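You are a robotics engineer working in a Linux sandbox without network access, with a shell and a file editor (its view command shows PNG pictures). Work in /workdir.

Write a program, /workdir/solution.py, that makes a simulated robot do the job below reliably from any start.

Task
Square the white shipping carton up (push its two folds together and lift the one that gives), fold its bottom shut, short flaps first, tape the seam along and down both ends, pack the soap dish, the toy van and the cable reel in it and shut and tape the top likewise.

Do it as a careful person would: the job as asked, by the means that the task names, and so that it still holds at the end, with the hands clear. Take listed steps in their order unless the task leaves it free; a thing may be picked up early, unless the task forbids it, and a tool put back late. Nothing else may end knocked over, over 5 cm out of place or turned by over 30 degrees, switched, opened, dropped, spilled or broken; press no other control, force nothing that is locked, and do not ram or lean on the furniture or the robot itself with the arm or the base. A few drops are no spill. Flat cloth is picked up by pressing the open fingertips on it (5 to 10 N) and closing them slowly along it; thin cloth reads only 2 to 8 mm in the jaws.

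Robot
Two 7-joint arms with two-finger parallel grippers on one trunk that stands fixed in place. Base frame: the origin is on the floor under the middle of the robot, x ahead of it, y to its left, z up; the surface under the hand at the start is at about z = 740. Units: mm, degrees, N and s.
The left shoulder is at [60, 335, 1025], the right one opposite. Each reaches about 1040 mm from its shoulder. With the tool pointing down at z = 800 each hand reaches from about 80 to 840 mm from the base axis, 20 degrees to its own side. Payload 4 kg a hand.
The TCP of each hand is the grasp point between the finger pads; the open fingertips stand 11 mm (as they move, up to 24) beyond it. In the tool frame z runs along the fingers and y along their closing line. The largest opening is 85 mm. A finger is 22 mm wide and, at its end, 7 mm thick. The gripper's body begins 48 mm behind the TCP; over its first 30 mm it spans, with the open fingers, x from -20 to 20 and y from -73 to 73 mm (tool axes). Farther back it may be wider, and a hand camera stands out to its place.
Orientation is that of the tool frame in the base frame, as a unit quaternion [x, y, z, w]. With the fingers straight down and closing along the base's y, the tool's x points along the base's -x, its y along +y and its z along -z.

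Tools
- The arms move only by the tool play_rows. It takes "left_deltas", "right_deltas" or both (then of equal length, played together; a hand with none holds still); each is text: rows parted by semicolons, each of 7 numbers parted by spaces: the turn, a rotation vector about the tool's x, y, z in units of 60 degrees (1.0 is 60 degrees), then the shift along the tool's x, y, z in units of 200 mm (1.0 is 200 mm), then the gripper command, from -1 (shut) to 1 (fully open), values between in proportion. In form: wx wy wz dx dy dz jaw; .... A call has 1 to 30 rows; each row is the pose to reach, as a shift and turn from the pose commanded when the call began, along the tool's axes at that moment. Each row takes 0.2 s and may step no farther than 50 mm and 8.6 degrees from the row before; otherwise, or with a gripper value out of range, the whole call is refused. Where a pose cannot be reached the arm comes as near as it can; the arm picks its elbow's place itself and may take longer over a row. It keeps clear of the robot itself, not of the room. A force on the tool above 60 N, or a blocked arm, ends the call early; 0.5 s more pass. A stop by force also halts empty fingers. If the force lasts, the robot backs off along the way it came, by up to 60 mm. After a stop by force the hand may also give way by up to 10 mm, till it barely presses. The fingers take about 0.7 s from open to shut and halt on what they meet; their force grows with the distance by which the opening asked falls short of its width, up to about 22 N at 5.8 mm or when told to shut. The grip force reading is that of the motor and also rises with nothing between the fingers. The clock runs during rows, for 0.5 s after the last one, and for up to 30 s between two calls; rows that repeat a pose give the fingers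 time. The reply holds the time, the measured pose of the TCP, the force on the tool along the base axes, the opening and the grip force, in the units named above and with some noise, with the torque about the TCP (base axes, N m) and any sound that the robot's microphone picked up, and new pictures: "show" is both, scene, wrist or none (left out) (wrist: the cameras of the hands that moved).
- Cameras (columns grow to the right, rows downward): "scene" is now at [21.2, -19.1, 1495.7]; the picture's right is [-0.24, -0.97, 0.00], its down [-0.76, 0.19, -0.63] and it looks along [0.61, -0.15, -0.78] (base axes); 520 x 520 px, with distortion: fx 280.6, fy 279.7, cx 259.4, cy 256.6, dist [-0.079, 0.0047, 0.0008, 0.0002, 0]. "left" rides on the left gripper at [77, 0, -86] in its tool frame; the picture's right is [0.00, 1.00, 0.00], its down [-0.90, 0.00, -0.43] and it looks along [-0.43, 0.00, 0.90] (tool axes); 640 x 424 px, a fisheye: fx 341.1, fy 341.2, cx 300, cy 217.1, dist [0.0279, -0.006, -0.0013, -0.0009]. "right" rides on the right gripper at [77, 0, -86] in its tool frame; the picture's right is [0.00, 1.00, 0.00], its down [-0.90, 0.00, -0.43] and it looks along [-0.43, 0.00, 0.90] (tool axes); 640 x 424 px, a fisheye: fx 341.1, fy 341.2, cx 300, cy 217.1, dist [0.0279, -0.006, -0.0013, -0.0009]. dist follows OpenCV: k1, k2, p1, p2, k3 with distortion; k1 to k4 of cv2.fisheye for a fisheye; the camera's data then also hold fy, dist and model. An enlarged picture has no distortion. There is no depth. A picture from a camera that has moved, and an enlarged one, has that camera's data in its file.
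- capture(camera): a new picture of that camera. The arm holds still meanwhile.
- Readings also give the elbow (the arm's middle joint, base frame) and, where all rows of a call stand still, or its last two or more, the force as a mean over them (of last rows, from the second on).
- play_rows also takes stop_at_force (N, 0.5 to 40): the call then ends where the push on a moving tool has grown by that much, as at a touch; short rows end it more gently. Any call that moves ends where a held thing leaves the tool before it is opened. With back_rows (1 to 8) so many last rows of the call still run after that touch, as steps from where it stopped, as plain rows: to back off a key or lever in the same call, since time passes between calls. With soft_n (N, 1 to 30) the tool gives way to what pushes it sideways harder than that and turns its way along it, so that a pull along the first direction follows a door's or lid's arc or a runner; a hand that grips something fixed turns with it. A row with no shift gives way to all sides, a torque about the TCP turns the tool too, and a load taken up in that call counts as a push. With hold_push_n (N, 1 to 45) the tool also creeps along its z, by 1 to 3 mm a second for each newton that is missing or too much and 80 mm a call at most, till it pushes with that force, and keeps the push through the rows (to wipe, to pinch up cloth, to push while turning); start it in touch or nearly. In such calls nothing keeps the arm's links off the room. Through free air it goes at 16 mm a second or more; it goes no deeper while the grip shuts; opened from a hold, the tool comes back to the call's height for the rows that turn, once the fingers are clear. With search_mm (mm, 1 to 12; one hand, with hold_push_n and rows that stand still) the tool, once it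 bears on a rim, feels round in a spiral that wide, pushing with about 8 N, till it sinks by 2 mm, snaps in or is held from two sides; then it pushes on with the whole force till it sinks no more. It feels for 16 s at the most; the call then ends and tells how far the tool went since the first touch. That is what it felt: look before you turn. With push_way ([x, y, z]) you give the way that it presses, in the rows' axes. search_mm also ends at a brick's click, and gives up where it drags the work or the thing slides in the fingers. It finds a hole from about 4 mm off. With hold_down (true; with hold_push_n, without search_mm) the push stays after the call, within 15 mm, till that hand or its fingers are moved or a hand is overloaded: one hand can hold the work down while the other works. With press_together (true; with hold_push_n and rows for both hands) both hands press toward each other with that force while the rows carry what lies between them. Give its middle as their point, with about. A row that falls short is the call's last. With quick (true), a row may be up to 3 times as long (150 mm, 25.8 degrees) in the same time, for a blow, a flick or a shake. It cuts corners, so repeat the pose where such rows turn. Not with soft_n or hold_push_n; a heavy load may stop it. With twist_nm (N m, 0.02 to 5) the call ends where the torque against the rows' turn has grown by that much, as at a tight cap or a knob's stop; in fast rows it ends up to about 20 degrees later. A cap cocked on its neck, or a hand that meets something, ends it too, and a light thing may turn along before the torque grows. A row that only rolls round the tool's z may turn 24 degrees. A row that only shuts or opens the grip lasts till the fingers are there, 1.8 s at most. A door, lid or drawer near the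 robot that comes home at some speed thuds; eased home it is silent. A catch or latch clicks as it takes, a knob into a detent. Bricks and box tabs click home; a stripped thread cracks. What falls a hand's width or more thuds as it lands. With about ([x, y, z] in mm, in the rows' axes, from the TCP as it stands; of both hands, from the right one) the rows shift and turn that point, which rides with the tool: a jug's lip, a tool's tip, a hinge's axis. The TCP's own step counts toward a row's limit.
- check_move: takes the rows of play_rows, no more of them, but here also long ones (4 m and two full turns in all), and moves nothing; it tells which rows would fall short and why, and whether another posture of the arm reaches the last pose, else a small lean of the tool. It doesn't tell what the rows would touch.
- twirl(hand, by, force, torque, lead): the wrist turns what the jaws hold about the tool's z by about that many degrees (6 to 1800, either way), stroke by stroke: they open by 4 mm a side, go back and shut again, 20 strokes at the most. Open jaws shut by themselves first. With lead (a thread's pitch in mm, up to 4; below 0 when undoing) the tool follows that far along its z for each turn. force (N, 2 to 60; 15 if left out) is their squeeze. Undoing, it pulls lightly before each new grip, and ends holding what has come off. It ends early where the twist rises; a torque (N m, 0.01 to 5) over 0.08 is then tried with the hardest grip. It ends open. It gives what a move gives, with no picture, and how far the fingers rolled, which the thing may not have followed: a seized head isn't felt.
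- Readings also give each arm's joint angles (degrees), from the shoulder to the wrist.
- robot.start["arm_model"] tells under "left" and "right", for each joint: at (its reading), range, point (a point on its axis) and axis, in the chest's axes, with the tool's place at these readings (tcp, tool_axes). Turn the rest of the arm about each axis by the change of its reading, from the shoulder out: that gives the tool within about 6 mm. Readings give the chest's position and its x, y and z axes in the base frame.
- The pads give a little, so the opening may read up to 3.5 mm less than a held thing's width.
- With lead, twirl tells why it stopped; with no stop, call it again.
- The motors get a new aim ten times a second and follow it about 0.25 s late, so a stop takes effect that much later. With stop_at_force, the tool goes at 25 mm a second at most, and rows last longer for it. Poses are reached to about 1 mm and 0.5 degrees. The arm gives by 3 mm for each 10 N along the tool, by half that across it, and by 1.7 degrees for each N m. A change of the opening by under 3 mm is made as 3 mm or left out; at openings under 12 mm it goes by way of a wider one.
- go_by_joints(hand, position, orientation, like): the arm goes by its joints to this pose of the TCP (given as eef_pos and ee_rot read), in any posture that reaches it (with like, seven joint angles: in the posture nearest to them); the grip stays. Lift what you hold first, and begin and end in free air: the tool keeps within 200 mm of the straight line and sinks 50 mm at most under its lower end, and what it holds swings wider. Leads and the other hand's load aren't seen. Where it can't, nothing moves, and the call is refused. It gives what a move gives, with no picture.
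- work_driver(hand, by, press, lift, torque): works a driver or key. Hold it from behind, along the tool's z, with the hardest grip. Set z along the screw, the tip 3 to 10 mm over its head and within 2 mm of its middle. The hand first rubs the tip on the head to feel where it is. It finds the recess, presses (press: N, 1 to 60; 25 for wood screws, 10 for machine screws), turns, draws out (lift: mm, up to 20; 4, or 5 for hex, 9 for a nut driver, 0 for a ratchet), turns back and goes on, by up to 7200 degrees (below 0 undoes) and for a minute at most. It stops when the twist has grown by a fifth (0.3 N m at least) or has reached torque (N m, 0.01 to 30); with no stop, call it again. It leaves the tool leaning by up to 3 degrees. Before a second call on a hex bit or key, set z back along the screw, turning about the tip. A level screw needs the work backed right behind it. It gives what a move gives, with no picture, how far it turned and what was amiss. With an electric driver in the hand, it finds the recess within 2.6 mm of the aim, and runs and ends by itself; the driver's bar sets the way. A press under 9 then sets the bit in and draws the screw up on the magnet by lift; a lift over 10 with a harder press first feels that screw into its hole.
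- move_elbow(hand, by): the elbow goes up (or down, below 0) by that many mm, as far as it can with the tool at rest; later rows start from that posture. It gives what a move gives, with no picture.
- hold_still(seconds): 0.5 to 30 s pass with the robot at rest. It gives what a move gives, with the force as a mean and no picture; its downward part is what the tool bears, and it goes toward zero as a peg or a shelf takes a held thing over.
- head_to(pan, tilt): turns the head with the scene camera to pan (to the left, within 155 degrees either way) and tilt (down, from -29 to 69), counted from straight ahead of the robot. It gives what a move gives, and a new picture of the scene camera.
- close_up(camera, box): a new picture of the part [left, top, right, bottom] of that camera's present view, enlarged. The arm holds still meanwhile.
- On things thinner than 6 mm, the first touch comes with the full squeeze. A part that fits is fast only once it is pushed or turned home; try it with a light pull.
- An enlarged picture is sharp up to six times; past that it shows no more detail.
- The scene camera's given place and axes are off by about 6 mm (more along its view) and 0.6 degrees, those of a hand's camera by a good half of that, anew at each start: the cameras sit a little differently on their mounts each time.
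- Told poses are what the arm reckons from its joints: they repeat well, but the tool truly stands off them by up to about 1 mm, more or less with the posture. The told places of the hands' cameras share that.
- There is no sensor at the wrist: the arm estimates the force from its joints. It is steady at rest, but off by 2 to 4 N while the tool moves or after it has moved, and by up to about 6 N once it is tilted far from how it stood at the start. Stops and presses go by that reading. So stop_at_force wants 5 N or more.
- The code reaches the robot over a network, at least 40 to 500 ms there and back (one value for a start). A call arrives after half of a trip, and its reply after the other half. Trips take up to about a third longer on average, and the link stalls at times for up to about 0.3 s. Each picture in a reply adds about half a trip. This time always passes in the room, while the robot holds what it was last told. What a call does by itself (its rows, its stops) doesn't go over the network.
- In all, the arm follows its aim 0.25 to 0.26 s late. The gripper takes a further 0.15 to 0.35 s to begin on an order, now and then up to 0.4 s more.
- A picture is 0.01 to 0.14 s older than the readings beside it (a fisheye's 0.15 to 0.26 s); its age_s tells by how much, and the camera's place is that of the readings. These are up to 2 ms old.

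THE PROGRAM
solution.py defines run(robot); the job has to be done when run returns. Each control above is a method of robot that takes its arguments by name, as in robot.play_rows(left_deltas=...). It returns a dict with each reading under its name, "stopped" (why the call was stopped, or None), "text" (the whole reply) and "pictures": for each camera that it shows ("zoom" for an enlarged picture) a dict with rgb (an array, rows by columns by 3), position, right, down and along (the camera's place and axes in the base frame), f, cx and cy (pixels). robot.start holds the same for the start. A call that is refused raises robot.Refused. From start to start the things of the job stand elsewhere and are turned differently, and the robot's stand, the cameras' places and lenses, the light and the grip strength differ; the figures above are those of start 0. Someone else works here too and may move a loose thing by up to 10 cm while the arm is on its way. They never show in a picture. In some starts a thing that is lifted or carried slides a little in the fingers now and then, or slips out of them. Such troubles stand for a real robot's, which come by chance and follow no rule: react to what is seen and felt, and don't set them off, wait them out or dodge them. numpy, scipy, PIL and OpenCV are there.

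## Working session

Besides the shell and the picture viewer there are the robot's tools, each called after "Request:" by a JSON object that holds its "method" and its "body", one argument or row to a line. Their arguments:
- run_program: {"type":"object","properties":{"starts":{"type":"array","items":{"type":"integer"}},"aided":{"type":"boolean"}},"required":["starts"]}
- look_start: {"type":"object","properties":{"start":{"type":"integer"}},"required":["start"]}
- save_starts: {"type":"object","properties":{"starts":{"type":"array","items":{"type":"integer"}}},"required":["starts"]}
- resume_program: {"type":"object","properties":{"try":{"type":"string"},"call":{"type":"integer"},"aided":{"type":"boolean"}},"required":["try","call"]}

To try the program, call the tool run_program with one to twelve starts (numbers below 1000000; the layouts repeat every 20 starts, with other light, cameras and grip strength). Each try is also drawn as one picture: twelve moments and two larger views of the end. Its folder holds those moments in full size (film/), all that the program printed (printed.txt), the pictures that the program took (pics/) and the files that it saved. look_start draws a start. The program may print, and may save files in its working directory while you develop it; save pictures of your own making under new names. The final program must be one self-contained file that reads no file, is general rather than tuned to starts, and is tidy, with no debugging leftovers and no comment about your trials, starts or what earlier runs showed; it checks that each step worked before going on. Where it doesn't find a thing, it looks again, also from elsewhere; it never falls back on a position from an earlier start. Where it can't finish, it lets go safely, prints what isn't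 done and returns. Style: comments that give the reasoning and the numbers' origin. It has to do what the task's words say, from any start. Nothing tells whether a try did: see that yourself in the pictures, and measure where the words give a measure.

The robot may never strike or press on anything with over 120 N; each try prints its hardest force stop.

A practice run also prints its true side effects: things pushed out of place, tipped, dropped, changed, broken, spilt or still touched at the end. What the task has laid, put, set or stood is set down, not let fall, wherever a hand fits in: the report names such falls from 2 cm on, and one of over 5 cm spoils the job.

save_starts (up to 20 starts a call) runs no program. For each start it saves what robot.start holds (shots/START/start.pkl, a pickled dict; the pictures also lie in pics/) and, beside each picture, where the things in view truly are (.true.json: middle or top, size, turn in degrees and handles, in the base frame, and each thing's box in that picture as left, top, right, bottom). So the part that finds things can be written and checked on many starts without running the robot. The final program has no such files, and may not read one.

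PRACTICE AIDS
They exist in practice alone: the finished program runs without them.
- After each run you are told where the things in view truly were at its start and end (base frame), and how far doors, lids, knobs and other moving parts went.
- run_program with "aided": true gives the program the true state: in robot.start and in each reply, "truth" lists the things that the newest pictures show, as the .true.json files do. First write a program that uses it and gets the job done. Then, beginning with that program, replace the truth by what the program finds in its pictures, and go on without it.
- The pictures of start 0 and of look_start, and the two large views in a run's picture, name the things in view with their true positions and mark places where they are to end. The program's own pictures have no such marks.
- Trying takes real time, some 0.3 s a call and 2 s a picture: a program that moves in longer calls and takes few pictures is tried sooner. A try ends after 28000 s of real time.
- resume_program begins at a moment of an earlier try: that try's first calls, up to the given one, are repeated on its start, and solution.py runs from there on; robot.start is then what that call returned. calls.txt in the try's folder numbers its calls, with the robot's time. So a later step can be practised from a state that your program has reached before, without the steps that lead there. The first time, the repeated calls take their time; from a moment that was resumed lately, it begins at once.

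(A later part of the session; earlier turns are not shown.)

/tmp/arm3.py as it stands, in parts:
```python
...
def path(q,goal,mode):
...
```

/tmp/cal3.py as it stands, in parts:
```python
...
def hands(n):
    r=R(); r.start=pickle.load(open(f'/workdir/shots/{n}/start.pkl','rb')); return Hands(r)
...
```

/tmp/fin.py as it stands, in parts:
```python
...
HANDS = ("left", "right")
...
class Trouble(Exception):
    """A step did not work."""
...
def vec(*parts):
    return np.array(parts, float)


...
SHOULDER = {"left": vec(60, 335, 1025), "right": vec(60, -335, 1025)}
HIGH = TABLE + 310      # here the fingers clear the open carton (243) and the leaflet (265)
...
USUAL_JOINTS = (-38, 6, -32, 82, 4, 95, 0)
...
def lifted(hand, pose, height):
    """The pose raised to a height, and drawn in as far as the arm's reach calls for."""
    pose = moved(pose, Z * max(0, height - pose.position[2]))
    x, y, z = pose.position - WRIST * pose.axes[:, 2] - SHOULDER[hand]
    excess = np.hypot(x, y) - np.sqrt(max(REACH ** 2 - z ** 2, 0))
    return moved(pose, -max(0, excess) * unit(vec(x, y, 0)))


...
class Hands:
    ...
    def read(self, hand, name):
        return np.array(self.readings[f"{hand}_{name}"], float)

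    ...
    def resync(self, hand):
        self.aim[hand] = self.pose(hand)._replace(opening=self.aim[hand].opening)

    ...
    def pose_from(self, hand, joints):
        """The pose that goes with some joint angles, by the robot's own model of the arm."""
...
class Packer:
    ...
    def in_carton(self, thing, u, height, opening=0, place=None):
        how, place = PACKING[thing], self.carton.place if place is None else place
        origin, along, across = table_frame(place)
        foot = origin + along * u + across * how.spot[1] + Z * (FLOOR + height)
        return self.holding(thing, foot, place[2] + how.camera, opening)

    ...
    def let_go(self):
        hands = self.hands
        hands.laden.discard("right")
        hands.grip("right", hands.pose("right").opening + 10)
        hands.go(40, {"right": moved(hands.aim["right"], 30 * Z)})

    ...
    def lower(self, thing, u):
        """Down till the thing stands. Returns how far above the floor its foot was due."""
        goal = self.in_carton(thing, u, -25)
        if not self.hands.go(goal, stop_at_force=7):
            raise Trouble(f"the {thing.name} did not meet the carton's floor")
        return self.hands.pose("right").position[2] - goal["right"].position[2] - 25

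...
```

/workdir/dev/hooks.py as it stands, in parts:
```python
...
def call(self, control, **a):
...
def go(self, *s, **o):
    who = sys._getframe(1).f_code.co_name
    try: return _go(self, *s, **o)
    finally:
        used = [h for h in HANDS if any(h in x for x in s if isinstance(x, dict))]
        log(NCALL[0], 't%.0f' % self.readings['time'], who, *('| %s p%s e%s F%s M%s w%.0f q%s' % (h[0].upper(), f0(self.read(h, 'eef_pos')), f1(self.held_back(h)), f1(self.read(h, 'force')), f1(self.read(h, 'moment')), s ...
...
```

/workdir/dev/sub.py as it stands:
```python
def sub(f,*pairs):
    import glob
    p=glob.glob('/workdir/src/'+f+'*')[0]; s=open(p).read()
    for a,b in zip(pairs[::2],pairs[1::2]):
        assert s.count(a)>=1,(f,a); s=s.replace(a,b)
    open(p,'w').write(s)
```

View /tmp/m.png

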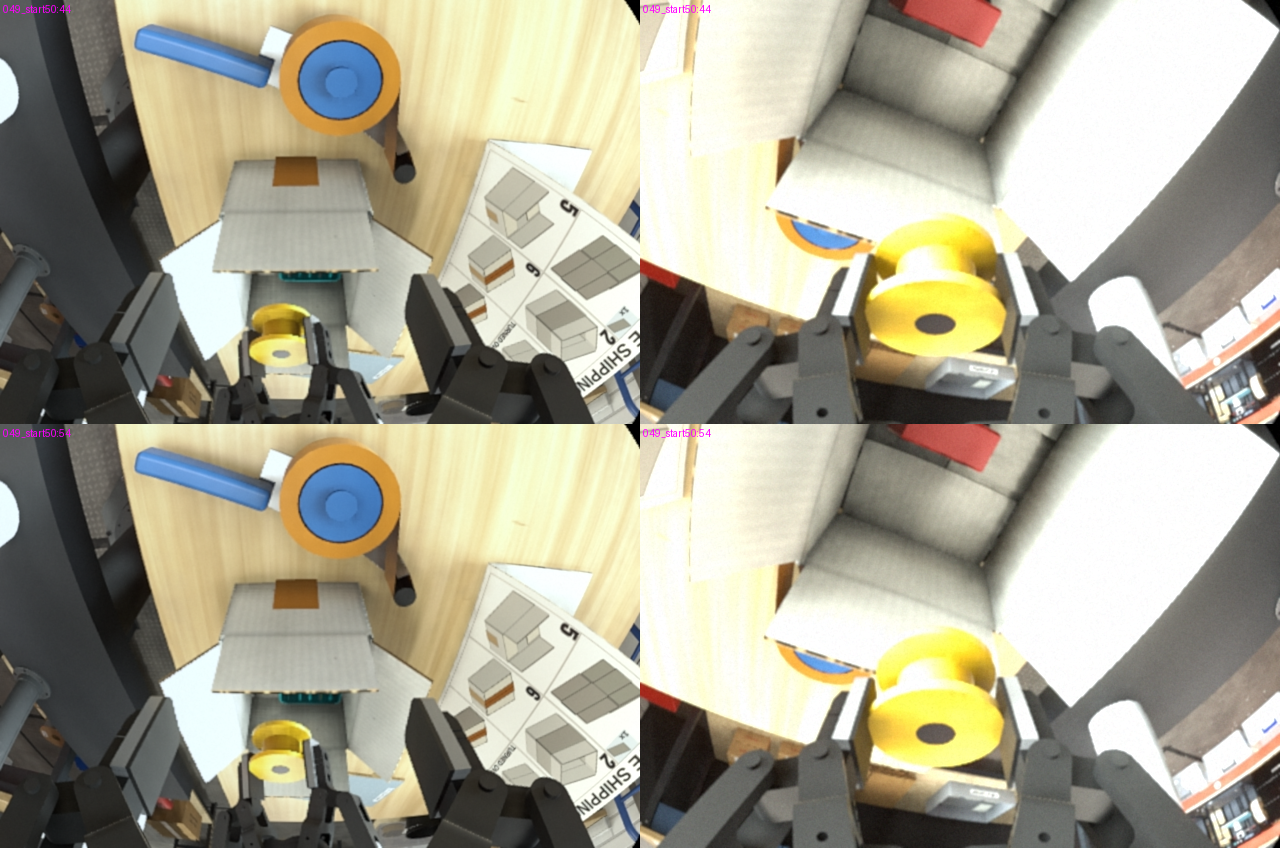

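```bash
cd /workdir; cp -r src /tmp/src_049; python3 - <<'EOF'
import sys; sys.path.insert(0,'dev')
from sub import sub
sub('d','''    def unwind(self, hand, height=HIGH + 100):
        """Leads an arm that the rows have wound up back to its usual posture, high above
        the table. go_by_joints may find no long way, least of all past a straight wrist.
        So it gets steps of 12 degrees, and after a refusal the next one."""
        with suppress(OutOfReach):
            self.go(240, {hand: lifted(hand, self.aim[hand], height)})
        start = self.read(hand, "joint angles")
        count = int(abs(start - USUAL_JOINTS).max() / 12) + 1
        for joints in np.linspace(start, USUAL_JOINTS, count + 1)[1:]:
            pose = self.pose_from(hand, joints)
            with suppress(Trouble):
                self.call("go_by_joints", hand=hand, position=pose.position.tolist(),
                          orientation=Rotation.from_matrix(pose.axes).as_quat().tolist(),
                          like=joints.tolist())
                self.aim[hand] = pose
''','''    def bend_toward(self, hand, joints, goal):
        """Turns of shoulder and elbow, 8 degrees at most, that take the TCP toward a goal."""
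        here, turns = self.pose_from(hand, joints).position, np.eye(7)[[0, 1, 3]]
        slopes = np.array([self.pose_from(hand, joints + turn).position - here for turn in turns])
        damped = slopes @ slopes.T + 4 * np.eye(3)
        return np.clip(np.linalg.solve(damped, slopes @ (goal - here)), -8, 8) @ turns

    def unwind(self, hand, height=HIGH + 100):
        """Leads an arm that the rows have wound up back to its usual posture, above the table.

        go_by_joints may find no long way, least of all past a straight wrist. So it gets
        steps of 12 degrees, and after a refusal the next one. The wrist would swing a load
        high over the carton; shoulder and elbow keep it over the table's side instead.
        """
        with suppress(OutOfReach):
            self.go(240, {hand: lifted(hand, self.aim[hand], height)})
        start, bend = self.read(hand, "joint angles"), 0
        count = int(abs(start - USUAL_JOINTS).max() / 12) + 1
        aside = vec(520, np.copysign(430, SHOULDER[hand][1]), height)
        for joints in np.linspace(start, USUAL_JOINTS, count + 1)[1:]:
            if hand in self.laden:
                bend = bend + self.bend_toward(hand, joints + bend, aside)
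            pose, stop = self.pose_from(hand, joints + bend), None
            with suppress(Trouble):
                stop = self.call("go_by_joints", hand=hand, position=pose.position.tolist(),
                                 orientation=Rotation.from_matrix(pose.axes).as_quat().tolist(),
                                 like=(joints + bend).tolist())["stopped"]
                self.aim[hand] = pose
            if stop:
                self.resync(*HANDS)
                raise Trouble(stop)
''','''    def resync(self, hand):
        self.aim[hand] = self.pose(hand)._replace(opening=self.aim[hand].opening)
''','''    def resync(self, *hands):
        for hand in hands:
            self.aim[hand] = self.pose(hand)._replace(opening=self.aim[hand].opening)
''','''            for hand in HANDS:      # a stop makes the measured poses the commanded ones
                self.resync(hand)
''','''            self.resync(*HANDS)     # a stop makes the measured poses the commanded ones
''')
sub('h','''# camera's heading there (from the carton's), and how far along it ends.
Packing = namedtuple("Packing", "width tips tilt spot camera end")''','''# camera's heading there (from the carton's), and how far it is then slid along.
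Packing = namedtuple("Packing", "width tips tilt spot camera slide")''',
'''(-31, -16), 90, -31),''','''(-31, -16), 90, 0),''','''(28, -16), 90, 0),''','''(28, -16), 90, -28),''','''205, 66)}''','''205, 0)}''',
'''        hands.go(120, self.in_carton(thing, how.spot[0], 55))
        height = self.lower(thing, how.spot[0])
        if height > 18:
            raise Trouble(f"something is in the {thing.name}'s way")
        if how.end != how.spot[0]:
            hands.go(30, *(self.in_carton(thing, u, height + 3) for u in (how.spot[0], how.end)))
            self.lower(thing, how.end)
        self.let_go()
        hands.go(150, self.in_carton(thing, how.end, 190, hands.aim["right"].opening))
''','''        for u in how.spot[0] + vec(0, -6, 6):   # it may meet a neighbour, or the hand a flap
            hands.go(120, self.in_carton(thing, u, 55))
            height = self.lower(thing, u)
            if height < 18:
                break
        else:
            raise Trouble(f"something is in the {thing.name}'s way")
        if how.slide:
            hands.go(30, *(self.in_carton(thing, u + way, height + 3) for way in (0, how.slide)))
            self.lower(thing, u + how.slide)
        self.let_go()
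        hands.go(150, self.in_carton(thing, u + how.slide, 190, hands.aim["right"].opening))
''')
EOF
cat dev/hooks.py; cat src/f_carton.py
```

```text
# ================= DEV HOOKS =================
import pickle, base64, time, traceback, sys
np.set_printoptions(precision=1, suppress=True, linewidth=200)
LOG = open('log.txt', 'a')
TRUTH = {}
def log(*a):
    print(*a, file=LOG); LOG.flush()
def say(*a):
    print(*a); log(*a)
def f0(v): return '[' + ' '.join('%.0f' % x for x in v) + ']'
def f1(v): return '[' + ' '.join('%.1f' % x for x in v) + ']'
_call = Hands.call
NCALL = [0]; HH = []
def call(self, control, **a):
    if not HH: HH.append(self)
    r = _call(self, control, **a); NCALL[0] += 1
    t = r.get('truth')
    if t:
        for th in (t['things'] if isinstance(t, dict) else t): TRUTH[th['name'].replace('white shipping carton ', '')] = th
    extra = [l for l in r['text'].split('\n') if not l.startswith(('time', 'left_', 'right_', 'chest', 'head')) and 'joints allow' not in l and 'stops so far' not in l and 'picture' not in l]
    if extra and control != 'capture': log('   TEXT', NCALL[0], ' / '.join(extra)[:260])
    if control == 'go_by_joints': h = a['hand']; log(NCALL[0], 't%.0f' % r['time'], 'JOINTS', h, f0(self.read(h, 'eef_pos')), f0(self.read(h, 'joint angles')))
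    return r
Hands.call = call
_go = Hands.go
def go(self, *s, **o):
    who = sys._getframe(1).f_code.co_name
    try: return _go(self, *s, **o)
    finally:
        used = [h for h in HANDS if any(h in x for x in s if isinstance(x, dict))]
        log(NCALL[0], 't%.0f' % self.readings['time'], who, *('| %s p%s e%s F%s M%s w%.0f q%s' % (h[0].upper(), f0(self.read(h, 'eef_pos')), f1(self.held_back(h)), f1(self.read(h, 'force')), f1(self.read(h, 'moment')), self.read(h, 'grip_width'), f0(self.read(h, 'joint angles'))) for h in used))
Hands.go = go
def true_place(thing):
    if isinstance(thing, HeldGun):
        t = TRUTH.get('blue tape gun'); log('  GUN', t and {k: t[k] for k in ('centre', 'yaw', 'tilt', 'handles') if k in t}, 'model centre', f1(thing.points(vec(0, 0, 0), 38)), f1(thing.points(vec(0, 0, 0), 0))); return None
    if isinstance(thing, FallenGun):
        t = TRUTH.get('blue tape gun'); log('  GUN', t and {k: t[k] for k in ('centre', 'yaw', 'tilt', 'handles') if k in t}); return None
    if thing.name == 'carton':
        i = TRUTH.get('inside')
        if not i: return None
        yaw = i['yaw'] + 180; top = vec(*i['top'])
        if isinstance(thing, (Tube, Lying)):
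            return vec(*(top + 45 * heading(yaw - 90))[:2], wrap(yaw), TRUTH.get('left wall', {}).get('now', 0))
        yaw = wrap(yaw - 70, 180) + 70; th = TRUTH.get('left wall', {}).get('now', 90)
        return vec(*(top - 72 * cos_sin(th)[0] * heading(yaw))[:2], yaw)
    t = TRUTH.get('blue tape gun' if thing is GUN else thing.name)
    return vec(*t['centre'][:2], t['yaw']) if t else None
def shape_key(s): return ('Tube',) if isinstance(s, Tube) else ('Lying', s.shape[0][:, 1].max()) if isinstance(s, Lying) else ('Box', s.centre, s.short, s.long) if isinstance(s, Box) else (s.name,)
_fit = fit; NLOC = [0]
def fit(views, thing, guess, reach):
    place, share = _fit(views, thing, guess, reach); t = true_place(thing); NLOC[0] += 1
    log('  LOC', NLOC[0], *shape_key(thing), len(views), 'guess', f0(guess), 'seen', f1(place), '%.2f' % share, *(('err', f1(place[:len(t)] - t[:len(place)])) if t is not None else ()))
    pickle.dump(dict(pics=[{**v.camera, 'position': v.eye} for v in views], thing=shape_key(thing), guess=guess, reach=reach, true=t, truth=dict(TRUTH)), open('loc%03d.pkl' % NLOC[0], 'wb'))
    return place, share
_init = Trouble.__init__
def tinit(self, *a):
    _init(self, *a); log('!! TROUBLE', NCALL[0], *(f'{f.name}:{f.lineno}' for f in traceback.extract_stack()[-5:-1] if f.name != 'call'), str(a[0])[:250])
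Trouble.__init__ = tinit
def state(job):
    c = job.carton
    return dict(cal=job.hands.camera_error, aim={h: tuple(p) for h, p in job.hands.aim.items()}, laden=job.hands.laden, place=c.place, shape=shape_key(c.shape), home=job.gun.home, berths=job.berths, berth=next((k for k, b in job.berths.items() if b is c.berth), None), off=job.fold_offset, goods={t.name: p for t, p in job.packer.places.items()})
def restore(job, d):
    job.hands.aim = {h: Pose(*p) for h, p in d['aim'].items()}; job.hands.laden = d['laden']; job.carton.place = d['place']
    job.carton.shape = globals()[d['shape'][0]](*d['shape'][1:]); job.gun.home = d['home']; job.berths = d['berths']; job.carton.berth = job.berths.get(d.get('berth')); job.fold_offset = d['off']
    job.packer.places = {t: d['goods'][t.name] for t in PACKING if t.name in d['goods']}
def summary(job):
    if not TRUTH: return ''
    TRUTH.clear(); job.hands.call('capture', camera='scene'); o = ''
    for k, t in sorted(TRUTH.items()):
        if 'now' in t and abs(t['now']) > 3 and k not in ('right wall', 'back wall'): o += '%s=%.0f ' % (''.join(w[0] for w in k.split()), t['now'])
    t = true_place(job.carton.shape)
    if t is not None and job.carton.place is not None: o += 'err' + f0(job.carton.place[:3] - t[:3])
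    return o
ARM = {'left': {'at': [3.31, 17.16, -31.73, 79.21, 8.97, 86.14, 145.47], 'range': [[-175.0, 175.0], [-126.0, 126.0], [-175.0, 175.0], [2.0, 145.0], [-175.0, 175.0], [-117.0, 117.0], [-175.0, 175.0]], 'point': [[60.0, 330.0, -128.4], [60.3, 335.4, 0.0], [122.6, 338.1, 201.0], [181.1, 329.3, 403.0], [348.9, 206.3, 389.9], [436.0, 146.3, 382.8], [435.8, 146.3, 215.3]], 'axis': [[0.0, 0.0, -1.0], [0.0577, 0.9983, 0.0], [0.2945, -0.017, 0.9555], [0.5508, 0.8201, -0.1551], [0.8223, -0.565, -0.0676], [0.5664, 0.8242, 0.0004], [-0.0001, 0.0006, -1.0]], 'slides': [False, False, False, False, False, False, False], 'tcp': [435.8, 146.4, 73.3], 'tool_axes': [[-1.0, -0.0005, 0.0001], [-0.0005, 1.0, 0.0006], [-0.0001, 0.0006, -1.0]]}, 'right': {'at': [-42.15, 23.64, -87.69, 83.18, 23.79, 95.23, 137.07], 'range': [[-175.0, 175.0], [-126.0, 126.0], [-175.0, 175.0], [2.0, 145.0], [-175.0, 175.0], [-117.0, 117.0], [-175.0, 175.0]], 'point': [[60.0, -330.0, -128.4], [56.4, -334.0, 0.0], [114.6, -395.3, 192.7], [173.0, -447.8, 388.0], [320.7, -302.2, 409.9], [397.7, -230.1, 419.7], [397.9, -230.0, 252.3]], 'axis': [[0.0, 0.0, 1.0], [0.6711, 0.7414, 0.0], [-0.2972, 0.2691, -0.9161], [-0.6516, 0.6442, 0.4006], [-0.7283, -0.679, -0.0928], [-0.6818, 0.7315, -0.0011], [-0.002, -0.0004, 1.0]], 'slides': [False, False, False, False, False, False, False], 'tcp': [398.2, -229.9, 110.2], 'tool_axes': [[-1.0, -0.001, -0.002], [-0.001, 1.0, 0.0004], [0.002, 0.0004, -1.0]]}}
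def run(robot):
    if RESUME:
        robot.start.setdefault('arm_model', ARM); d = pickle.loads(base64.b64decode(RESUME))[1]; Hands.calibrate = lambda s, h: d.get('cal', {}).get(h, vec(0, 0, 0))
    job = Job(robot); log('CAL', job.hands.camera_error); steps = job.steps(); first = 0
    if RESUME:
        first, d = pickle.loads(base64.b64decode(RESUME)); restore(job, d)
    if CUSTOM: steps = CUSTOM(job, steps)
    for number, (name, berth, step) in enumerate(steps):
        if number < first: continue
        if number >= STOP: break
        log('==', number, name)
        try: bad = not job.attempt(berth, step)
        except Exception: bad = 'python'; say(traceback.format_exc()[-600:])
        if bad:
            say('FAIL', number, name); log(summary(job))
            with suppress(Trouble): job.clear_up()
            return
        s = summary(job); log('-- done', number, 'call', NCALL[0], 't%.0f' % job.hands.readings['time'], s)
        pickle.dump((number + 1, state(job), job.hands.readings['time']), open('state%02d.pkl' % (number + 1), 'wb'))
    say('END t%.0f' % job.hands.readings['time'])
RESUME = None; STOP = 99; CUSTOM = None
# ---------------------------------------------------------------- the carton

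class Carton:
    """Squares, moves, turns and folds the carton, and knows its shape and its place."""

    def __init__(self, hands, scene):
        self.hands, self.scene = hands, scene
        self.shape, self.place = Tube(), None
        self.berth = None       # where it is to stand for the present step

    def frame(self, place=None):
        """The centre, the way to the left hand's end, and the way to the near long wall."""
        origin, along, across = table_frame(self.place if place is None else place)
        return origin + Z * self.shape.centre, along, across

    def is_at(self, place, mm, degrees):
        off = self.place[:3] - place[:3]
        return np.linalg.norm(off[:2]) < mm and abs(off[2]) < degrees

    def approach(self, stance):
        """A place that the hands have set is truer than a picture, unless that is far off.
        Away from its berth there may be no room to work on the carton."""
        seen = self.scene.approach(self.shape, self.place, stance)
        if not self.is_at(seen, 7, 4):
            self.place = seen
        if self.berth is not None and not self.is_at(self.berth, 25, 8):
            raise Trouble("the carton has been moved")

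    # ------------------------------------------------------------ squaring

    def fold_poses(self, place, offset, angle, squeeze, left_tilt=9, slide=0, floor=(0, 0)):
        """Shut fingers with a pad's corner in the groove of each fold.

        The groove is 3.3 mm above the table. The left fold stays there while the right
        one swings about the far edge of the lower wall. The squeeze is the overtravel of
        each hand along the diagonal; slide moves the whole carton to the right.
        """
        origin, along, across = table_frame(place)
        origin = origin + across * offset - along * slide
        c, s = cos_sin(angle)
        left = origin + along * 100 + Z * 3.3
        right = origin - along * (100 + 140 * c) + Z * (3.3 + 140 * s)
        # A leaning pad stands on its outer corner, which lifts the inner one.
        lift = max(0, 2 * PAD * cos_sin(left_tilt)[1] - 3)
        return {"left": tips_at(left - along * squeeze + Z * (lift + floor[0]),
                                leaning(along, left_tilt, along), edge=-1),
                "right": tips_at(right + unit(left - right) * squeeze + Z * floor[1],
                                 leaning(-along, 20, -along), edge=-1)}

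    def feel_table(self, poses):
        """How much higher than in these poses each hand finds the table."""
        hands = self.hands
        hands.go(all_moved(poses, 14 * Z))
        hands.go(all_moved(poses, -12 * Z), stop_at_force=6)
        hands.go(15, all_moved({hand: hands.aim[hand] for hand in HANDS}, -4 * Z))
        floor = [hands.pose(hand).position[2] - poses[hand].position[2] + 0.3 for hand in HANDS]
        if abs(floor[0] - floor[1]) > 3.5 or min(hands.held_back(hand)[2] for hand in HANDS) < 1:
            raise Trouble("the fingers did not come down on bare table")
        return floor

    def open_up(self, offset):
        """Pushes the folds together and lifts the right one till the walls are upright."""
        hands = self.hands
        self.place = self.scene.approach(self.shape, self.place, lambda place: all_moved(
            self.fold_poses(place, offset, max(place[3], 2), -14), 130 * Z))
        flat = self.place[3] < 12
        start = 2 if flat else min(self.place[3], 85)

        def at(*arguments):
            return self.fold_poses(self.place, offset, *arguments, floor=floor)

        floor = (0, 0)
        if flat:
            floor = self.feel_table(at(2, -14))
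        hands.go(100, at(start, -14), 25, at(start, 0))
        # 20 mm of overtravel is about 30 N, which the first degrees need. Later 3 N do.
        for angles in ((2, 4, 8, 14, 22, 30), range(35, 91, 5)):
            hands.go(18 if angles[0] < 30 else 40, *(
                at(angle, np.interp(angle, (2, 8, 14, 22, 30, 35), (20, 21, 14, 8, 5, 3)),
                   np.interp(angle, (30, 90), (9, 21)), np.interp(angle, (30, 90), (0, 70)))
                for angle in angles if angle >= start or angle == angles[-1] > start))
        # With 3 mm of overtravel downward the right hand holds the walls up alone.
        upright = at(90, 2, 21, 70)
        hands.go(10, {"left": upright["left"], "right": moved(upright["right"], -3 * Z)})
        _, along, _ = self.frame()
        self.place = vec(*(self.place[:2] - 70 * along[:2]), self.place[2], 90)
        clear = moved(upright["left"], 25 * along + 8 * Z)
        hands.go({"left": clear}, {"left": moved(clear, 20 * along + 170 * Z)},
                 {"left": self.on_back_wall(90, 30)}, 100, {"left": self.on_back_wall(90, 4)},
                 12, {"left": self.on_back_wall(90, -7)},
                 75, {"right": moved(upright["right"], 60 * unit(140 * Z - 200 * along))})

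    def on_back_wall(self, angle, gap):
        """Half-open left fingers on the upper wall, 25 mm from the fold that was lifted."""
        origin, along, _ = table_frame(self.place)
        c, s = cos_sin(angle)
        point = origin - along * (55 + 140 * c) + Z * (6.5 + 140 * s + gap)
        return tips_at(point, leaning(along, 15, along), 50, edge=1)

    def overfold(self, start, end, dwell):
        """Drags the upper wall on to an angle, lets the creases creep, and eases it back."""
        def at(angle, gaps):
            return {"left": self.on_back_wall(angle, np.interp(angle, (100, 125), gaps))}

        self.hands.go(40, *(at(angle, (-7, -3)) for angle in np.linspace(start, end, 12)))
        self.hands.wait(dwell)
        self.hands.go(40, *(at(angle, (2, -1)) for angle in np.linspace(end, 90, 10)),
                      150, {"left": self.on_back_wall(90, 60)})

    def square(self, offset):
        """The creases spring back by 50 degrees. Held at their limit of 135 for some
        seconds, they come to rest at 90."""
        for dwell in (10, 20, 30, None):
            self.place = self.scene.find(self.shape, self.place, 180)
            angle = self.place[3]
            if 85 < angle < 100:
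                self.shape, self.place = Lying(OPEN), self.place[:3]
                return
            if dwell and angle < 65:
                self.open_up(offset)
                self.overfold(90, 135, dwell)
            elif dwell and angle < 90:
                self.hands.travel({"left": self.on_back_wall(angle, 25)})
                self.hands.go(25, {"left": self.on_back_wall(angle, -7)})
                self.overfold(angle, 135, dwell)
        raise Trouble(f"the walls stand at {angle:.0f} degrees")

    # ------------------------------------------------------------ moving and turning

    def pinch_poses(self, place, gap):
        """Shut fingertips on the two end walls, above the centre of gravity."""
        centre, along, _ = self.frame(place)
        return {hand: tips_at(centre + side * along * (END + CARD + gap) + 25 * Z,
                              leaning(side * along, 18, along), edge=-side)
                for hand, side in zip(HANDS, (1, -1))}

    def squeeze(self, poses_at, gap):
        """Closes both hands on the end walls, and checks that the carton is between them."""
        self.hands.go(120, poses_at(12), 25, poses_at(gap))
        left, right = (self.hands.held_back(hand) for hand in HANDS)
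        if not 3 < (left - right) @ self.frame()[1] < 22:
            raise Trouble("the hands did not meet the carton's end walls")

    def bring_to(self, berth):
        """Lifts the carton just off the table between two fingertips, and sets it there."""
        if self.berth is berth:
            return
        at, self.berth = self.pinch_poses, None
        self.approach(lambda place: all_moved(at(place, 25), 130 * Z))
        if not self.is_at(berth, 12, 4):
            self.hands.go(at(self.place, 20))
            self.squeeze(lambda gap: at(self.place, gap), -5)       # about 8 N
            way = [all_moved(at(place, -5), 12 * Z) for place in np.linspace(self.place, berth, 9)]
            self.hands.go(30, way[0], 70, *way[1:], 25, all_moved(way[-1], -13 * Z),
                          40, at(berth, 12), 200, all_moved(at(berth, 25), 60 * Z))
            self.place = berth
        self.berth = berth

    def clamp_poses(self, place, height, roll, gap):
        """Half-open fingers on the end walls, leaning out by 50 degrees, and rolled about
        the carton's length. Their two tips make the carton follow the roll."""
        origin, along, _ = table_frame(place)
        up = turn_by(roll * along) @ Z
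        point = origin + Z * height + up * 28       # keeps the hands off the table
        return {hand: tips_at(point + side * along * (END + CARD + gap),
                              tool_axes(-side * along - 0.84 * up, up), 40, edge=1)
                for hand, side in zip(HANDS, (1, -1))}

    def roll_over(self, before, after, rolls):
        """Turns the carton about its length, from one height of its centre to another."""
        def at(height, roll, gap):
            return self.clamp_poses(self.place, height, roll, gap)

        self.hands.go(at(before + 30, 10, 30), at(before + 30, rolls[0], 30),
                      at(before, rolls[0], 25))
        self.squeeze(lambda gap: at(before, rolls[0], gap), -6)         # about 9 N
        # The carton's corners swing on a circle; the centre stays so high that they clear.
        steps = np.linspace(0, 90, 13)
        way = [at(before * cos_sin(a)[0] + after * cos_sin(a)[1] + 10, roll, -6)
               for a, roll in zip(steps, np.linspace(*rolls, len(steps)))]
        self.hands.go(40, way[0], 100, *way[1:], 25, at(after - 3, rolls[1], -6),
                      40, at(after, rolls[1], 25), 200, at(after + 60, 10, 45))

    def quarter_turn(self, after, away):
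        """Turns the carton's upper side away from the robot or toward it, and looks from
        the ends whether it has come to its new shape. The wrists reach from a roll of
        -38 degrees (toward the robot) to +52."""
        def stance(place, shape):
            return all_moved(self.clamp_poses(place, shape.centre, 0, 40), 110 * Z)

        def likeness(shape):
            """Part of the wrong shape fits too, but only some centimetres aside."""
            place, share = fit(views, shape, self.place, 80)
            return share - np.linalg.norm(place[:2] - self.place[:2]) / 100

        before = self.shape
        self.approach(lambda place: stance(place, before))
        try:
            self.roll_over(before.centre, after.centre, (-38, 52) if away else (52, -38))
        except Trouble:
            self.hands.retreat()
        self.hands.travel(stance(self.place, after), TABLE)
        views = self.hands.look(*HANDS)
        self.shape = max((before, after), key=likeness)
        if self.shape is before:
            raise Trouble("the carton did not turn")

    # ------------------------------------------------------------ flaps

    def flap_poses(self, place, short, angle, gap=0):
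        """A shut fingertip on the outer face of each short or long flap. The two push
        against each other, so the light carton stays where it is."""
        centre, along, across = self.frame(place)
        if short:       # upright toward the end, to dip into the carton
            way, half, hinge, tilt = along, END, SHORT_HINGE, np.interp(angle, (60, 120), (15, 0))
        else:           # leaning toward the end, when the fingertips come close together
            way, half, hinge, tilt = across, SIDE, LONG_HINGE, np.interp(angle, (0, 60), (10, 25))
        c, s = cos_sin(angle)
        poses = {}
        for hand, out in zip(HANDS, (way, -way)):
            point, normal = centre + out * (half - 49 * s) + Z * (hinge + 49 * c), out * c + Z * s
            camera = camera_side(hand, centre + out * half, heading_of(out))
            axes = leaning(out, tilt, heading(camera))
            stand_off = CARD + gap + abs(normal @ axes[:, :2]) @ (PAD, 7)
            poses[hand] = tips_at(point + normal * stand_off, axes)
        return poses

    def push_on_flaps(self):
        return max(np.linalg.norm(self.hands.read(hand, "force")) for hand in HANDS)

    def fold_short_flaps(self, dwell=16):
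        """They spring back by 55 degrees, and have to rest flat for the long ones to
        pass over them. So they are folded far into the carton, and held there."""
        def at(angle, gap=0):
            return self.flap_poses(self.place, True, angle, gap)

        self.approach(lambda place: all_moved(self.flap_poses(place, True, 0, 30), 90 * Z))
        self.hands.go(at(0, 25), 100, *(at(angle) for angle in np.linspace(0, 152, 20)))
        self.hands.wait(dwell)
        self.hands.go(100, *(at(angle) for angle in np.linspace(152, 80, 9)), 200, at(80, 60))
        self.shape = Box(self.shape.centre, 90, self.shape.long)

    def fold_long_flaps(self):
        """Folds them flat for a while. They rise to about 50 degrees again, which is low
        enough for one hand to press both down."""
        def at(angle, gap=0, place=None):
            return self.flap_poses(self.place if place is None else place, False, angle, gap)

        self.approach(lambda place: all_moved(at(0, 70, place), 90 * Z))
        # From outside and below the tips, so that flaps which lean outward are caught too.
        self.hands.go(all_moved(at(0, 70), -22 * Z), 120, all_moved(at(0, 5), -15 * Z),
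                      *(at(angle) for angle in (0, 7, 14, 21)))
        for angle in (26, 32):
            self.hands.go(60, at(angle))
            if self.push_on_flaps() > 18:       # free flaps take 7 N
                self.hands.go(at(0, 25))
                return False
        self.hands.go(100, *(at(angle) for angle in np.linspace(37.5, 90, 8)), 10, at(90, -4))
        flat = all(1 < self.hands.held_back(hand)[2] < 7.5 for hand in HANDS)
        self.hands.wait(10)
        self.hands.go(100, *(at(angle) for angle in np.linspace(90, 37.5, 8)), 200, at(37.5, 40))
        self.shape = Box(self.shape.centre, 90, 50)
        if not flat:
            raise Trouble("the long flaps did not both lie flat")
        return True

    def shut_long_flaps(self):
        """Where they run against the short flaps' edges, those are folded in once more."""
        for dwell in (25, 30):
            if self.fold_long_flaps():
                return
            self.fold_short_flaps(dwell)
        if not self.fold_long_flaps():
            raise Trouble("the long flaps do not pass over the short ones")

    def spread_long_flaps(self):
        """Bends them outward, because the hand with its camera is wider than the carton.
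        Both cameras face the robot, away from what stands behind."""
        def at(angle, gap=0, place=None):
            centre, _, across = self.frame(place)
            c, s = cos_sin(angle)
            poses = {}
            for hand, out, tilt in zip(HANDS, (-across, across), (15 * c, 25)):
                camera = camera_side(hand, centre + out * SIDE, heading_of(across))
                axes, normal = leaning(out, tilt, heading(camera)), Z * s - out * c
                reach = np.interp(angle, (0, 40), (57, 40))     # away from the flap's tip
                point = centre + out * (SIDE + reach * s) + Z * (LONG_HINGE + reach * c)
                stand_off = CARD + gap + abs(normal @ axes[:, :2]) @ (PAD, 7)
                poses[hand] = tips_at(point + normal * stand_off, axes)
            return poses

        self.approach(lambda place: all_moved(at(0, 0, place), 110 * Z))
        self.hands.go(all_moved(at(0, 12), 30 * Z), 80, at(0, 12),
                      *(at(angle) for angle in np.linspace(0, 80, 11)))
        self.hands.wait(2)
        self.hands.go(100, *(at(angle) for angle in np.linspace(80, 30, 7)),
                      200, all_moved(at(30), 70 * Z))
        self.shape = Box(self.shape.centre, 0, -40)
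        self.hands.park("left")
```

```bash
cd /workdir; cat dev/tapes.py; python3 dev/tapes.py 049
```

```text
"""tapes.py RUN -> the is_taped views of each start (bottom L,R, top L,R), from loc pkls"""
import sys,glob,pickle
from PIL import Image, ImageDraw
rows=[]
for r in sorted(glob.glob(f'/workdir/runs/{sys.argv[1]}*')):
    last={}
    for f in sorted(glob.glob(r+'/loc*.pkl')):
        d=pickle.load(open(f,'rb')); k=d['thing']
        if k[0]=='Box' and k[2:]==(90,90) and len(d['pics'])==2 and (k[1]<100 or k[1] not in last): last[k[1]]=d['pics']
    rows.append((r.split('/')[-1],[p['rgb'] for k in sorted(last,reverse=True) for p in last[k]]))
w,h=200,170; W=Image.new('RGB',(8*w,h*((len(rows)+1)//2)))
for n,(name,ps) in enumerate(rows):
    for k,p in enumerate(ps):
        im=Image.fromarray(p).crop((130,70,470,360)).resize((w-2,h-2)); ImageDraw.Draw(im).text((2,2),name,fill=(255,0,255)); W.paste(im,((n%2*4+k)*w,n//2*h))
W.save('/tmp/m.png')
```

View /tmp/m.png

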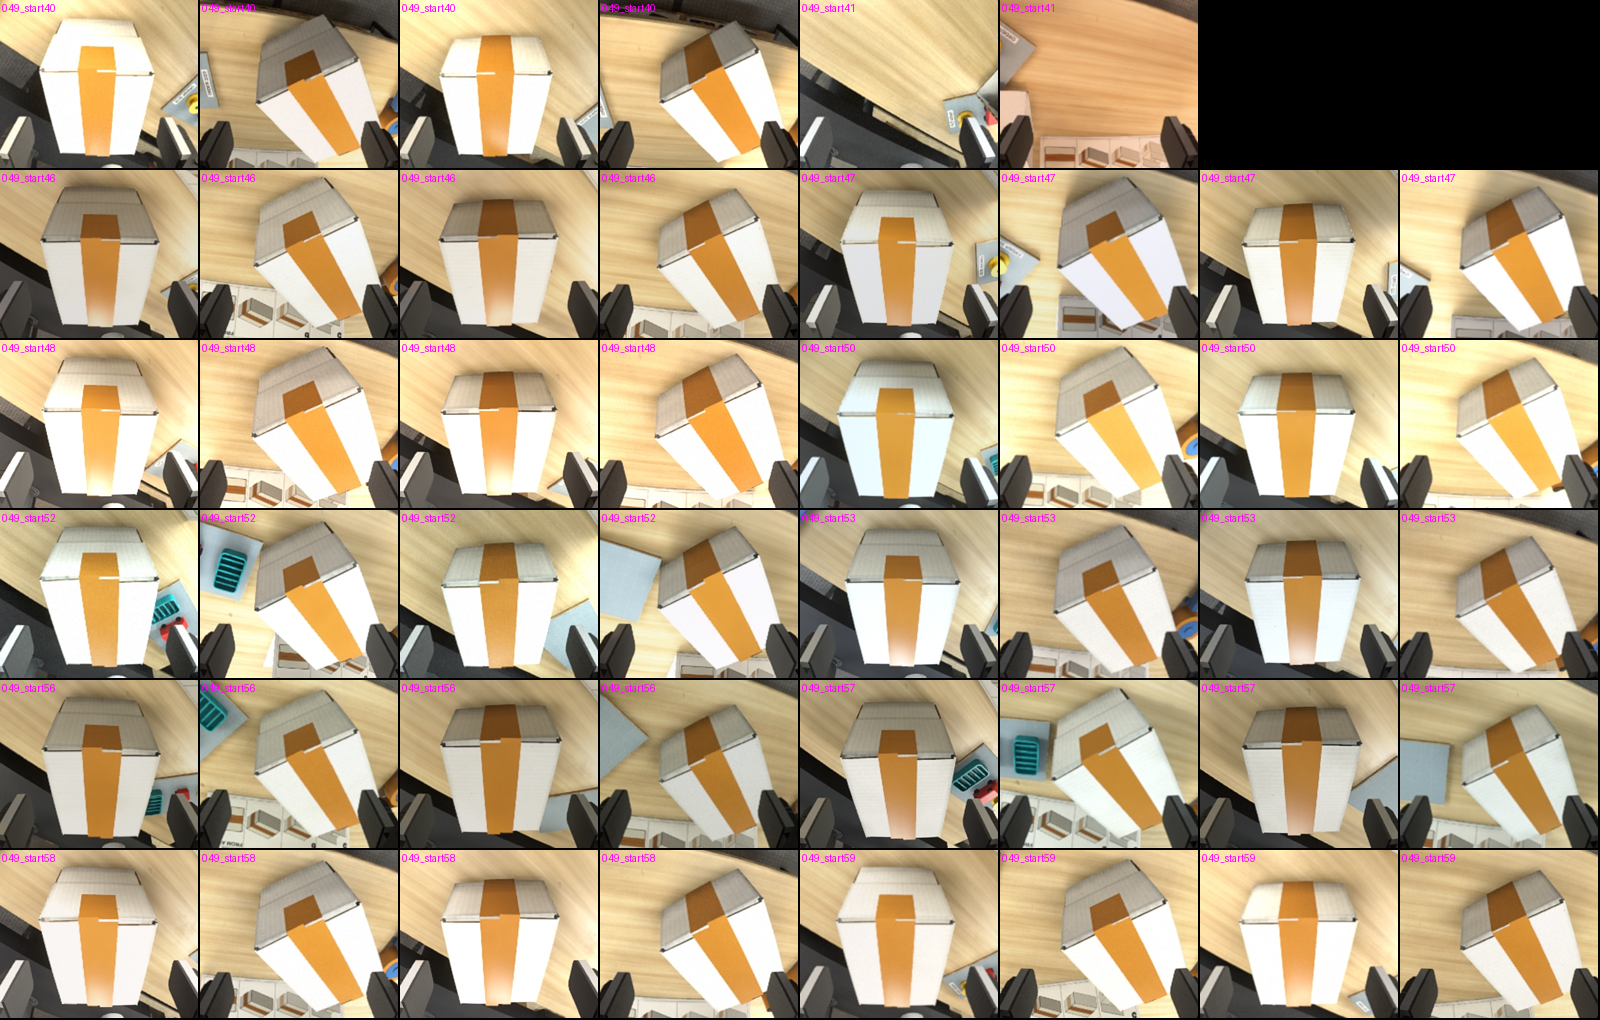

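```bash
cd /workdir; grep -n -E "TROUBLE" -B8 -A3 runs/049_start40/log.txt | grep -v JOINTS | cut -c1-260 | head -60; for s in 40 46 47 48 50 52 53 56 57 58 59; do grep -E "done (3|4|5|12|13|14) " runs/049_start$s/log.txt | cut -d' ' -f3,7- | tr '\n' '|'; echo; done
```

```text
64-74 t168 bring_to | L p[528 157 966] e[-0.3 -0.6 -0.3] F[-0.5 -0.7 -1.1] M[0.1 -0.1 0.1] w0 q[-12 45 -47 71 15 82 -72] | R p[310 -38 966] e[-1.0 -0.1 -0.2] F[-1.0 1.2 -0.6] M[-0.3 -0.2 -0.1] w0 q[22 6 -32 120 11 37 -19]
65-75 t172 travel | L p[313 179 1076] e[0.5 -0.4 -0.1] F[0.3 1.8 -0.2] M[0.0 0.0 0.1] w0 q[-25 -11 -41 109 -14 72 -122] | R p[526 -58 1075] e[-0.3 -0.3 -1.0] F[-1.0 -0.3 0.6] M[-0.0 -0.2 0.1] w0 q[19 36 -12 53 -3 94 -78]
66-  LOC 15 Box 121.5 90 0 2 guess [420 60 42] seen [418.1 60.6 43.8] 0.45 err [-4.5 3.1 2.8]
67-79 t176 fold_long_flaps | L p[370 116 985] e[-2.3 2.2 -1.1] F[-4.7 8.8 -0.6] M[-0.3 0.1 -0.0] w0 q[-15 8 -51 115 4 45 -146] | R p[471 4 986] e[3.9 -3.8 -0.0] F[3.8 -6.1 -0.1] M[-0.1 -0.1 0.0] w0 q[23 35 -14 72 -7 76 -81]
68-80 t177 fold_long_flaps | L p[372 112 984] e[-2.5 2.2 -1.0] F[-5.5 7.4 -0.6] M[-0.1 0.0 0.1] w0 q[-15 8 -51 116 4 44 -146] | R p[468 6 984] e[4.4 -4.6 -0.2] F[5.3 -5.9 -0.3] M[-0.0 -0.0 0.0] w0 q[22 35 -14 72 -8 76 -80]
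69-81 t178 fold_long_flaps | L p[377 108 982] e[-1.6 1.7 -0.2] F[-5.3 5.8 -0.6] M[-0.1 -0.1 0.0] w0 q[-15 8 -51 116 3 41 -145] | R p[464 12 982] e[3.1 -3.4 0.4] F[4.3 -4.4 -0.2] M[-0.2 -0.0 0.1] w0 q[22 36 -15 73 -9 75 -80]
70-82 t180 fold_long_flaps | L p[398 84 940] e[0.4 -0.6 2.4] F[0.6 1.5 4.6] M[0.1 0.0 0.0] w0 q[-8 14 -44 124 10 21 -150] | R p[442 37 947] e[0.3 1.2 9.8] F[-1.1 -2.0 15.7] M[-0.1 -0.1 0.2] w0 q[19 39 -19 77 -14 69 -77]
71-84 t194 fold_long_flaps | L p[360 126 1004] e[-0.4 -0.1 0.1] F[1.4 1.0 -1.1] M[0.1 -0.0 -0.1] w0 q[-27 -1 -54 119 -11 44 -128] | R p[479 -5 1003] e[0.2 0.1 -0.0] F[-0.3 -0.9 0.6] M[0.1 0.0 0.0] w0 q[18 36 -16 68 -10 80 -78]
72:!! TROUBLE 84 run:1719 attempt:1615 shut_long_flaps:989 fold_long_flaps:983 the long flaps did not both lie flat
73-85 t195 retreat | L p[352 136 1042] e[0.5 0.1 -0.1] F[-0.4 2.7 -1.9] M[-0.3 -0.2 -0.1] w0 q[-32 -8 -51 115 -19 54 -119] | R p[487 -16 1041] e[-0.5 -0.8 -0.1] F[0.0 -0.7 1.2] M[0.1 -0.1 0.0] w0 q[18 35 -16 62 -10 87 -78]
74-86 t198 travel | R p[389 -391 1150] e[-0.2 -0.5 -0.4] F[0.6 -1.1 1.2] M[0.0 0.2 0.1] w0 q[-18 5 -9 83 2 95 3]
75-87 t202 travel | L p[391 392 1151] e[1.1 0.5 0.1] F[-0.8 0.6 -0.9] M[0.1 -0.3 0.1] w0 q[-33 6 -26 82 3 95 1]
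3 lbf=89 lw=90 rbf=94 err[-3 -2 1]|4 bbf=53 fbf=53 lbf=89 lw=88 rbf=94 err[1 -0 1]|5 bbf=90 fbf=90 lbf=91 lw=88 rbf=94 err[-1 1 2]|12 btf=-40 fbf=90 ftf=-41 lbf=90 ltf=89 lw=88 rbf=90 rtf=90 err[-4 -1 0]|13 bbf=90 btf=51 fbf=90 ftf=51 lbf=90 ltf=89 lw=88 rbf=90 rtf=90 err[0 -2 1]|14 btf=90 ftf=90 ltf=90 lw=88 rtf=90 |
3 lbf=97 lw=90 rbf=86 err[1 6 0]|4 bbf=51 fbf=50 lbf=97 lw=88 rbf=88 err[-5 8 0]|5 bbf=90 fbf=90 lbf=97 lw=88 rbf=91 err[2 0 0]|12 bbf=90 btf=-40 fbf=90 ftf=-41 lbf=90 ltf=90 lw=88 rbf=90 rtf=90 err[4 1 1]|13 bbf=90 btf=51 fbf=90 ftf=51 lbf=90 ltf=90 lw=88 rbf=90 rtf=90 err[-1 -3 0]|14 btf=90 ftf=90 ltf=90 lw=88 rtf=90 |
3 lbf=92 lw=88 rbf=87 err[-1 3 -1]|4 bbf=52 fbf=50 lbf=91 lw=88 rbf=89 |5 bbf=90 fbf=90 lbf=91 lw=88 rbf=90 err[1 1 0]|12 btf=-39 fbf=90 ftf=-41 lbf=90 ltf=90 lw=88 rbf=90 rtf=90 err[1 -1 0]|13 bbf=90 btf=51 fbf=90 ftf=52 lbf=90 ltf=90 lw=88 rbf=90 rtf=90 |14 btf=90 ftf=90 ltf=90 lw=88 rtf=90 |
3 lbf=95 lw=89 rbf=86 err[-1 5 -1]|4 bbf=51 fbf=52 lbf=95 lw=88 rbf=88 |5 bbf=90 fbf=90 lbf=95 lw=88 rbf=90 err[-2 -0 1]|12 btf=-39 fbf=90 ftf=-41 lbf=90 ltf=89 lw=88 rbf=90 rtf=90 err[2 -1 0]|13 bbf=90 btf=51 fbf=90 ftf=51 lbf=90 ltf=89 lw=88 rbf=90 rtf=90 err[-0 1 0]|14 btf=90 ftf=90 ltf=90 lw=88 rtf=90 |
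3 lbf=98 lw=90 rbf=86 err[0 6 0]|4 bbf=52 fbf=49 lbf=98 lw=89 rbf=87 err[-9 10 1]|5 bbf=90 fbf=90 lbf=98 lw=89 rbf=90 err[0 -0 0]|12 btf=-41 fbf=90 ftf=-41 lbf=90 ltf=89 lw=89 rbf=90 rtf=90 err[1 0 0]|13 bbf=90 btf=51 fbf=90 ftf=52 lbf=90 ltf=89 lw=89 rbf=90 rtf=90 err[-1 -1 0]|14 btf=90 ftf=90 ltf=90 lw=89 rtf=90 |
3 lbf=90 lw=89 rbf=90 err[-1 -0 0]|4 bbf=53 fbf=53 lbf=90 lw=87 rbf=90 |5 bbf=90 fbf=90 lbf=90 lw=87 rbf=90 err[2 -2 1]|12 bbf=90 btf=-40 fbf=90 ftf=-41 lbf=90 ltf=90 lw=87 rbf=90 rtf=89 err[2 0 -1]|13 bbf=90 btf=51 fbf=90 ftf=51 lbf=90 ltf=90 lw=87 rbf=90 rtf=89 err[0 0 -1]|14 btf=90 ftf=90 ltf=90 lw=87 rtf=90 |
3 lbf=98 lw=88 rbf=85 err[-2 7 -1]|4 bbf=50 fbf=53 lbf=98 lw=89 rbf=88 |5 bbf=90 fbf=90 lbf=98 lw=89 rbf=90 err[0 0 1]|12 btf=-40 fbf=90 ftf=-41 lbf=90 ltf=91 lw=89 rbf=90 rtf=87 err[-0 3 -1]|13 bbf=90 btf=52 fbf=90 ftf=51 lbf=90 ltf=90 lw=89 rbf=90 rtf=88 err[-2 -1 -1]|14 btf=90 ftf=90 ltf=90 lw=89 rtf=90 |
3 lbf=91 lw=89 rbf=90 err[-0 1 -1]|4 bbf=50 fbf=53 lbf=91 lw=87 rbf=90 |5 bbf=90 fbf=90 lbf=91 lw=87 rbf=90 err[4 0 -1]|12 bbf=90 btf=-39 fbf=90 ftf=-41 lbf=90 ltf=89 lw=87 rbf=90 rtf=89 err[0 -1 0]|13 bbf=90 btf=52 fbf=90 ftf=51 lbf=90 ltf=89 lw=87 rbf=90 rtf=89 err[-1 -3 0]|14 btf=90 ftf=90 ltf=90 lw=87 rtf=90 |
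3 lbf=90 lw=88 rbf=90 err[-0 0 -2]|4 bbf=52 fbf=53 lbf=90 lw=88 rbf=90 |5 bbf=90 fbf=90 lbf=90 lw=88 rbf=90 err[1 -0 -0]|12 btf=-40 fbf=90 ftf=-42 lbf=90 ltf=89 lw=88 rbf=90 rtf=90 err[0 -1 1]|13 bbf=90 btf=51 fbf=90 ftf=51 lbf=90 ltf=89 lw=88 rbf=90 rtf=90 |14 btf=90 ftf=90 ltf=90 lw=88 rtf=90 |
3 lbf=89 lw=89 rbf=92 err[-0 -1 -1]|4 bbf=52 fbf=52 lbf=89 lw=87 rbf=91 |5 bbf=90 fbf=90 lbf=90 lw=87 rbf=91 err[-0 0 0]|12 btf=-40 fbf=90 ftf=-41 lbf=90 ltf=90 lw=87 rbf=90 rtf=90 err[0 -1 0]|13 bbf=90 btf=51 fbf=90 ftf=52 lbf=90 ltf=90 lw=87 rbf=90 rtf=90 |14 btf=90 ftf=90 ltf=90 lw=87 rtf=90 |
3 lbf=94 lw=90 rbf=86 err[1 4 0]|4 bbf=52 fbf=50 lbf=93 lw=88 rbf=88 |5 bbf=90 fbf=90 lbf=93 lw=88 rbf=92 err[1 1 0]|12 btf=-40 fbf=90 ftf=-41 lbf=90 ltf=89 lw=88 rbf=90 rtf=89 err[-2 -1 0]|13 bbf=90 btf=51 fbf=90 ftf=52 lbf=90 ltf=89 lw=88 rbf=90 rtf=89 err[-2 -2 0]|14 btf=90 ftf=90 ltf=90 lw=88 rtf=90 |
```

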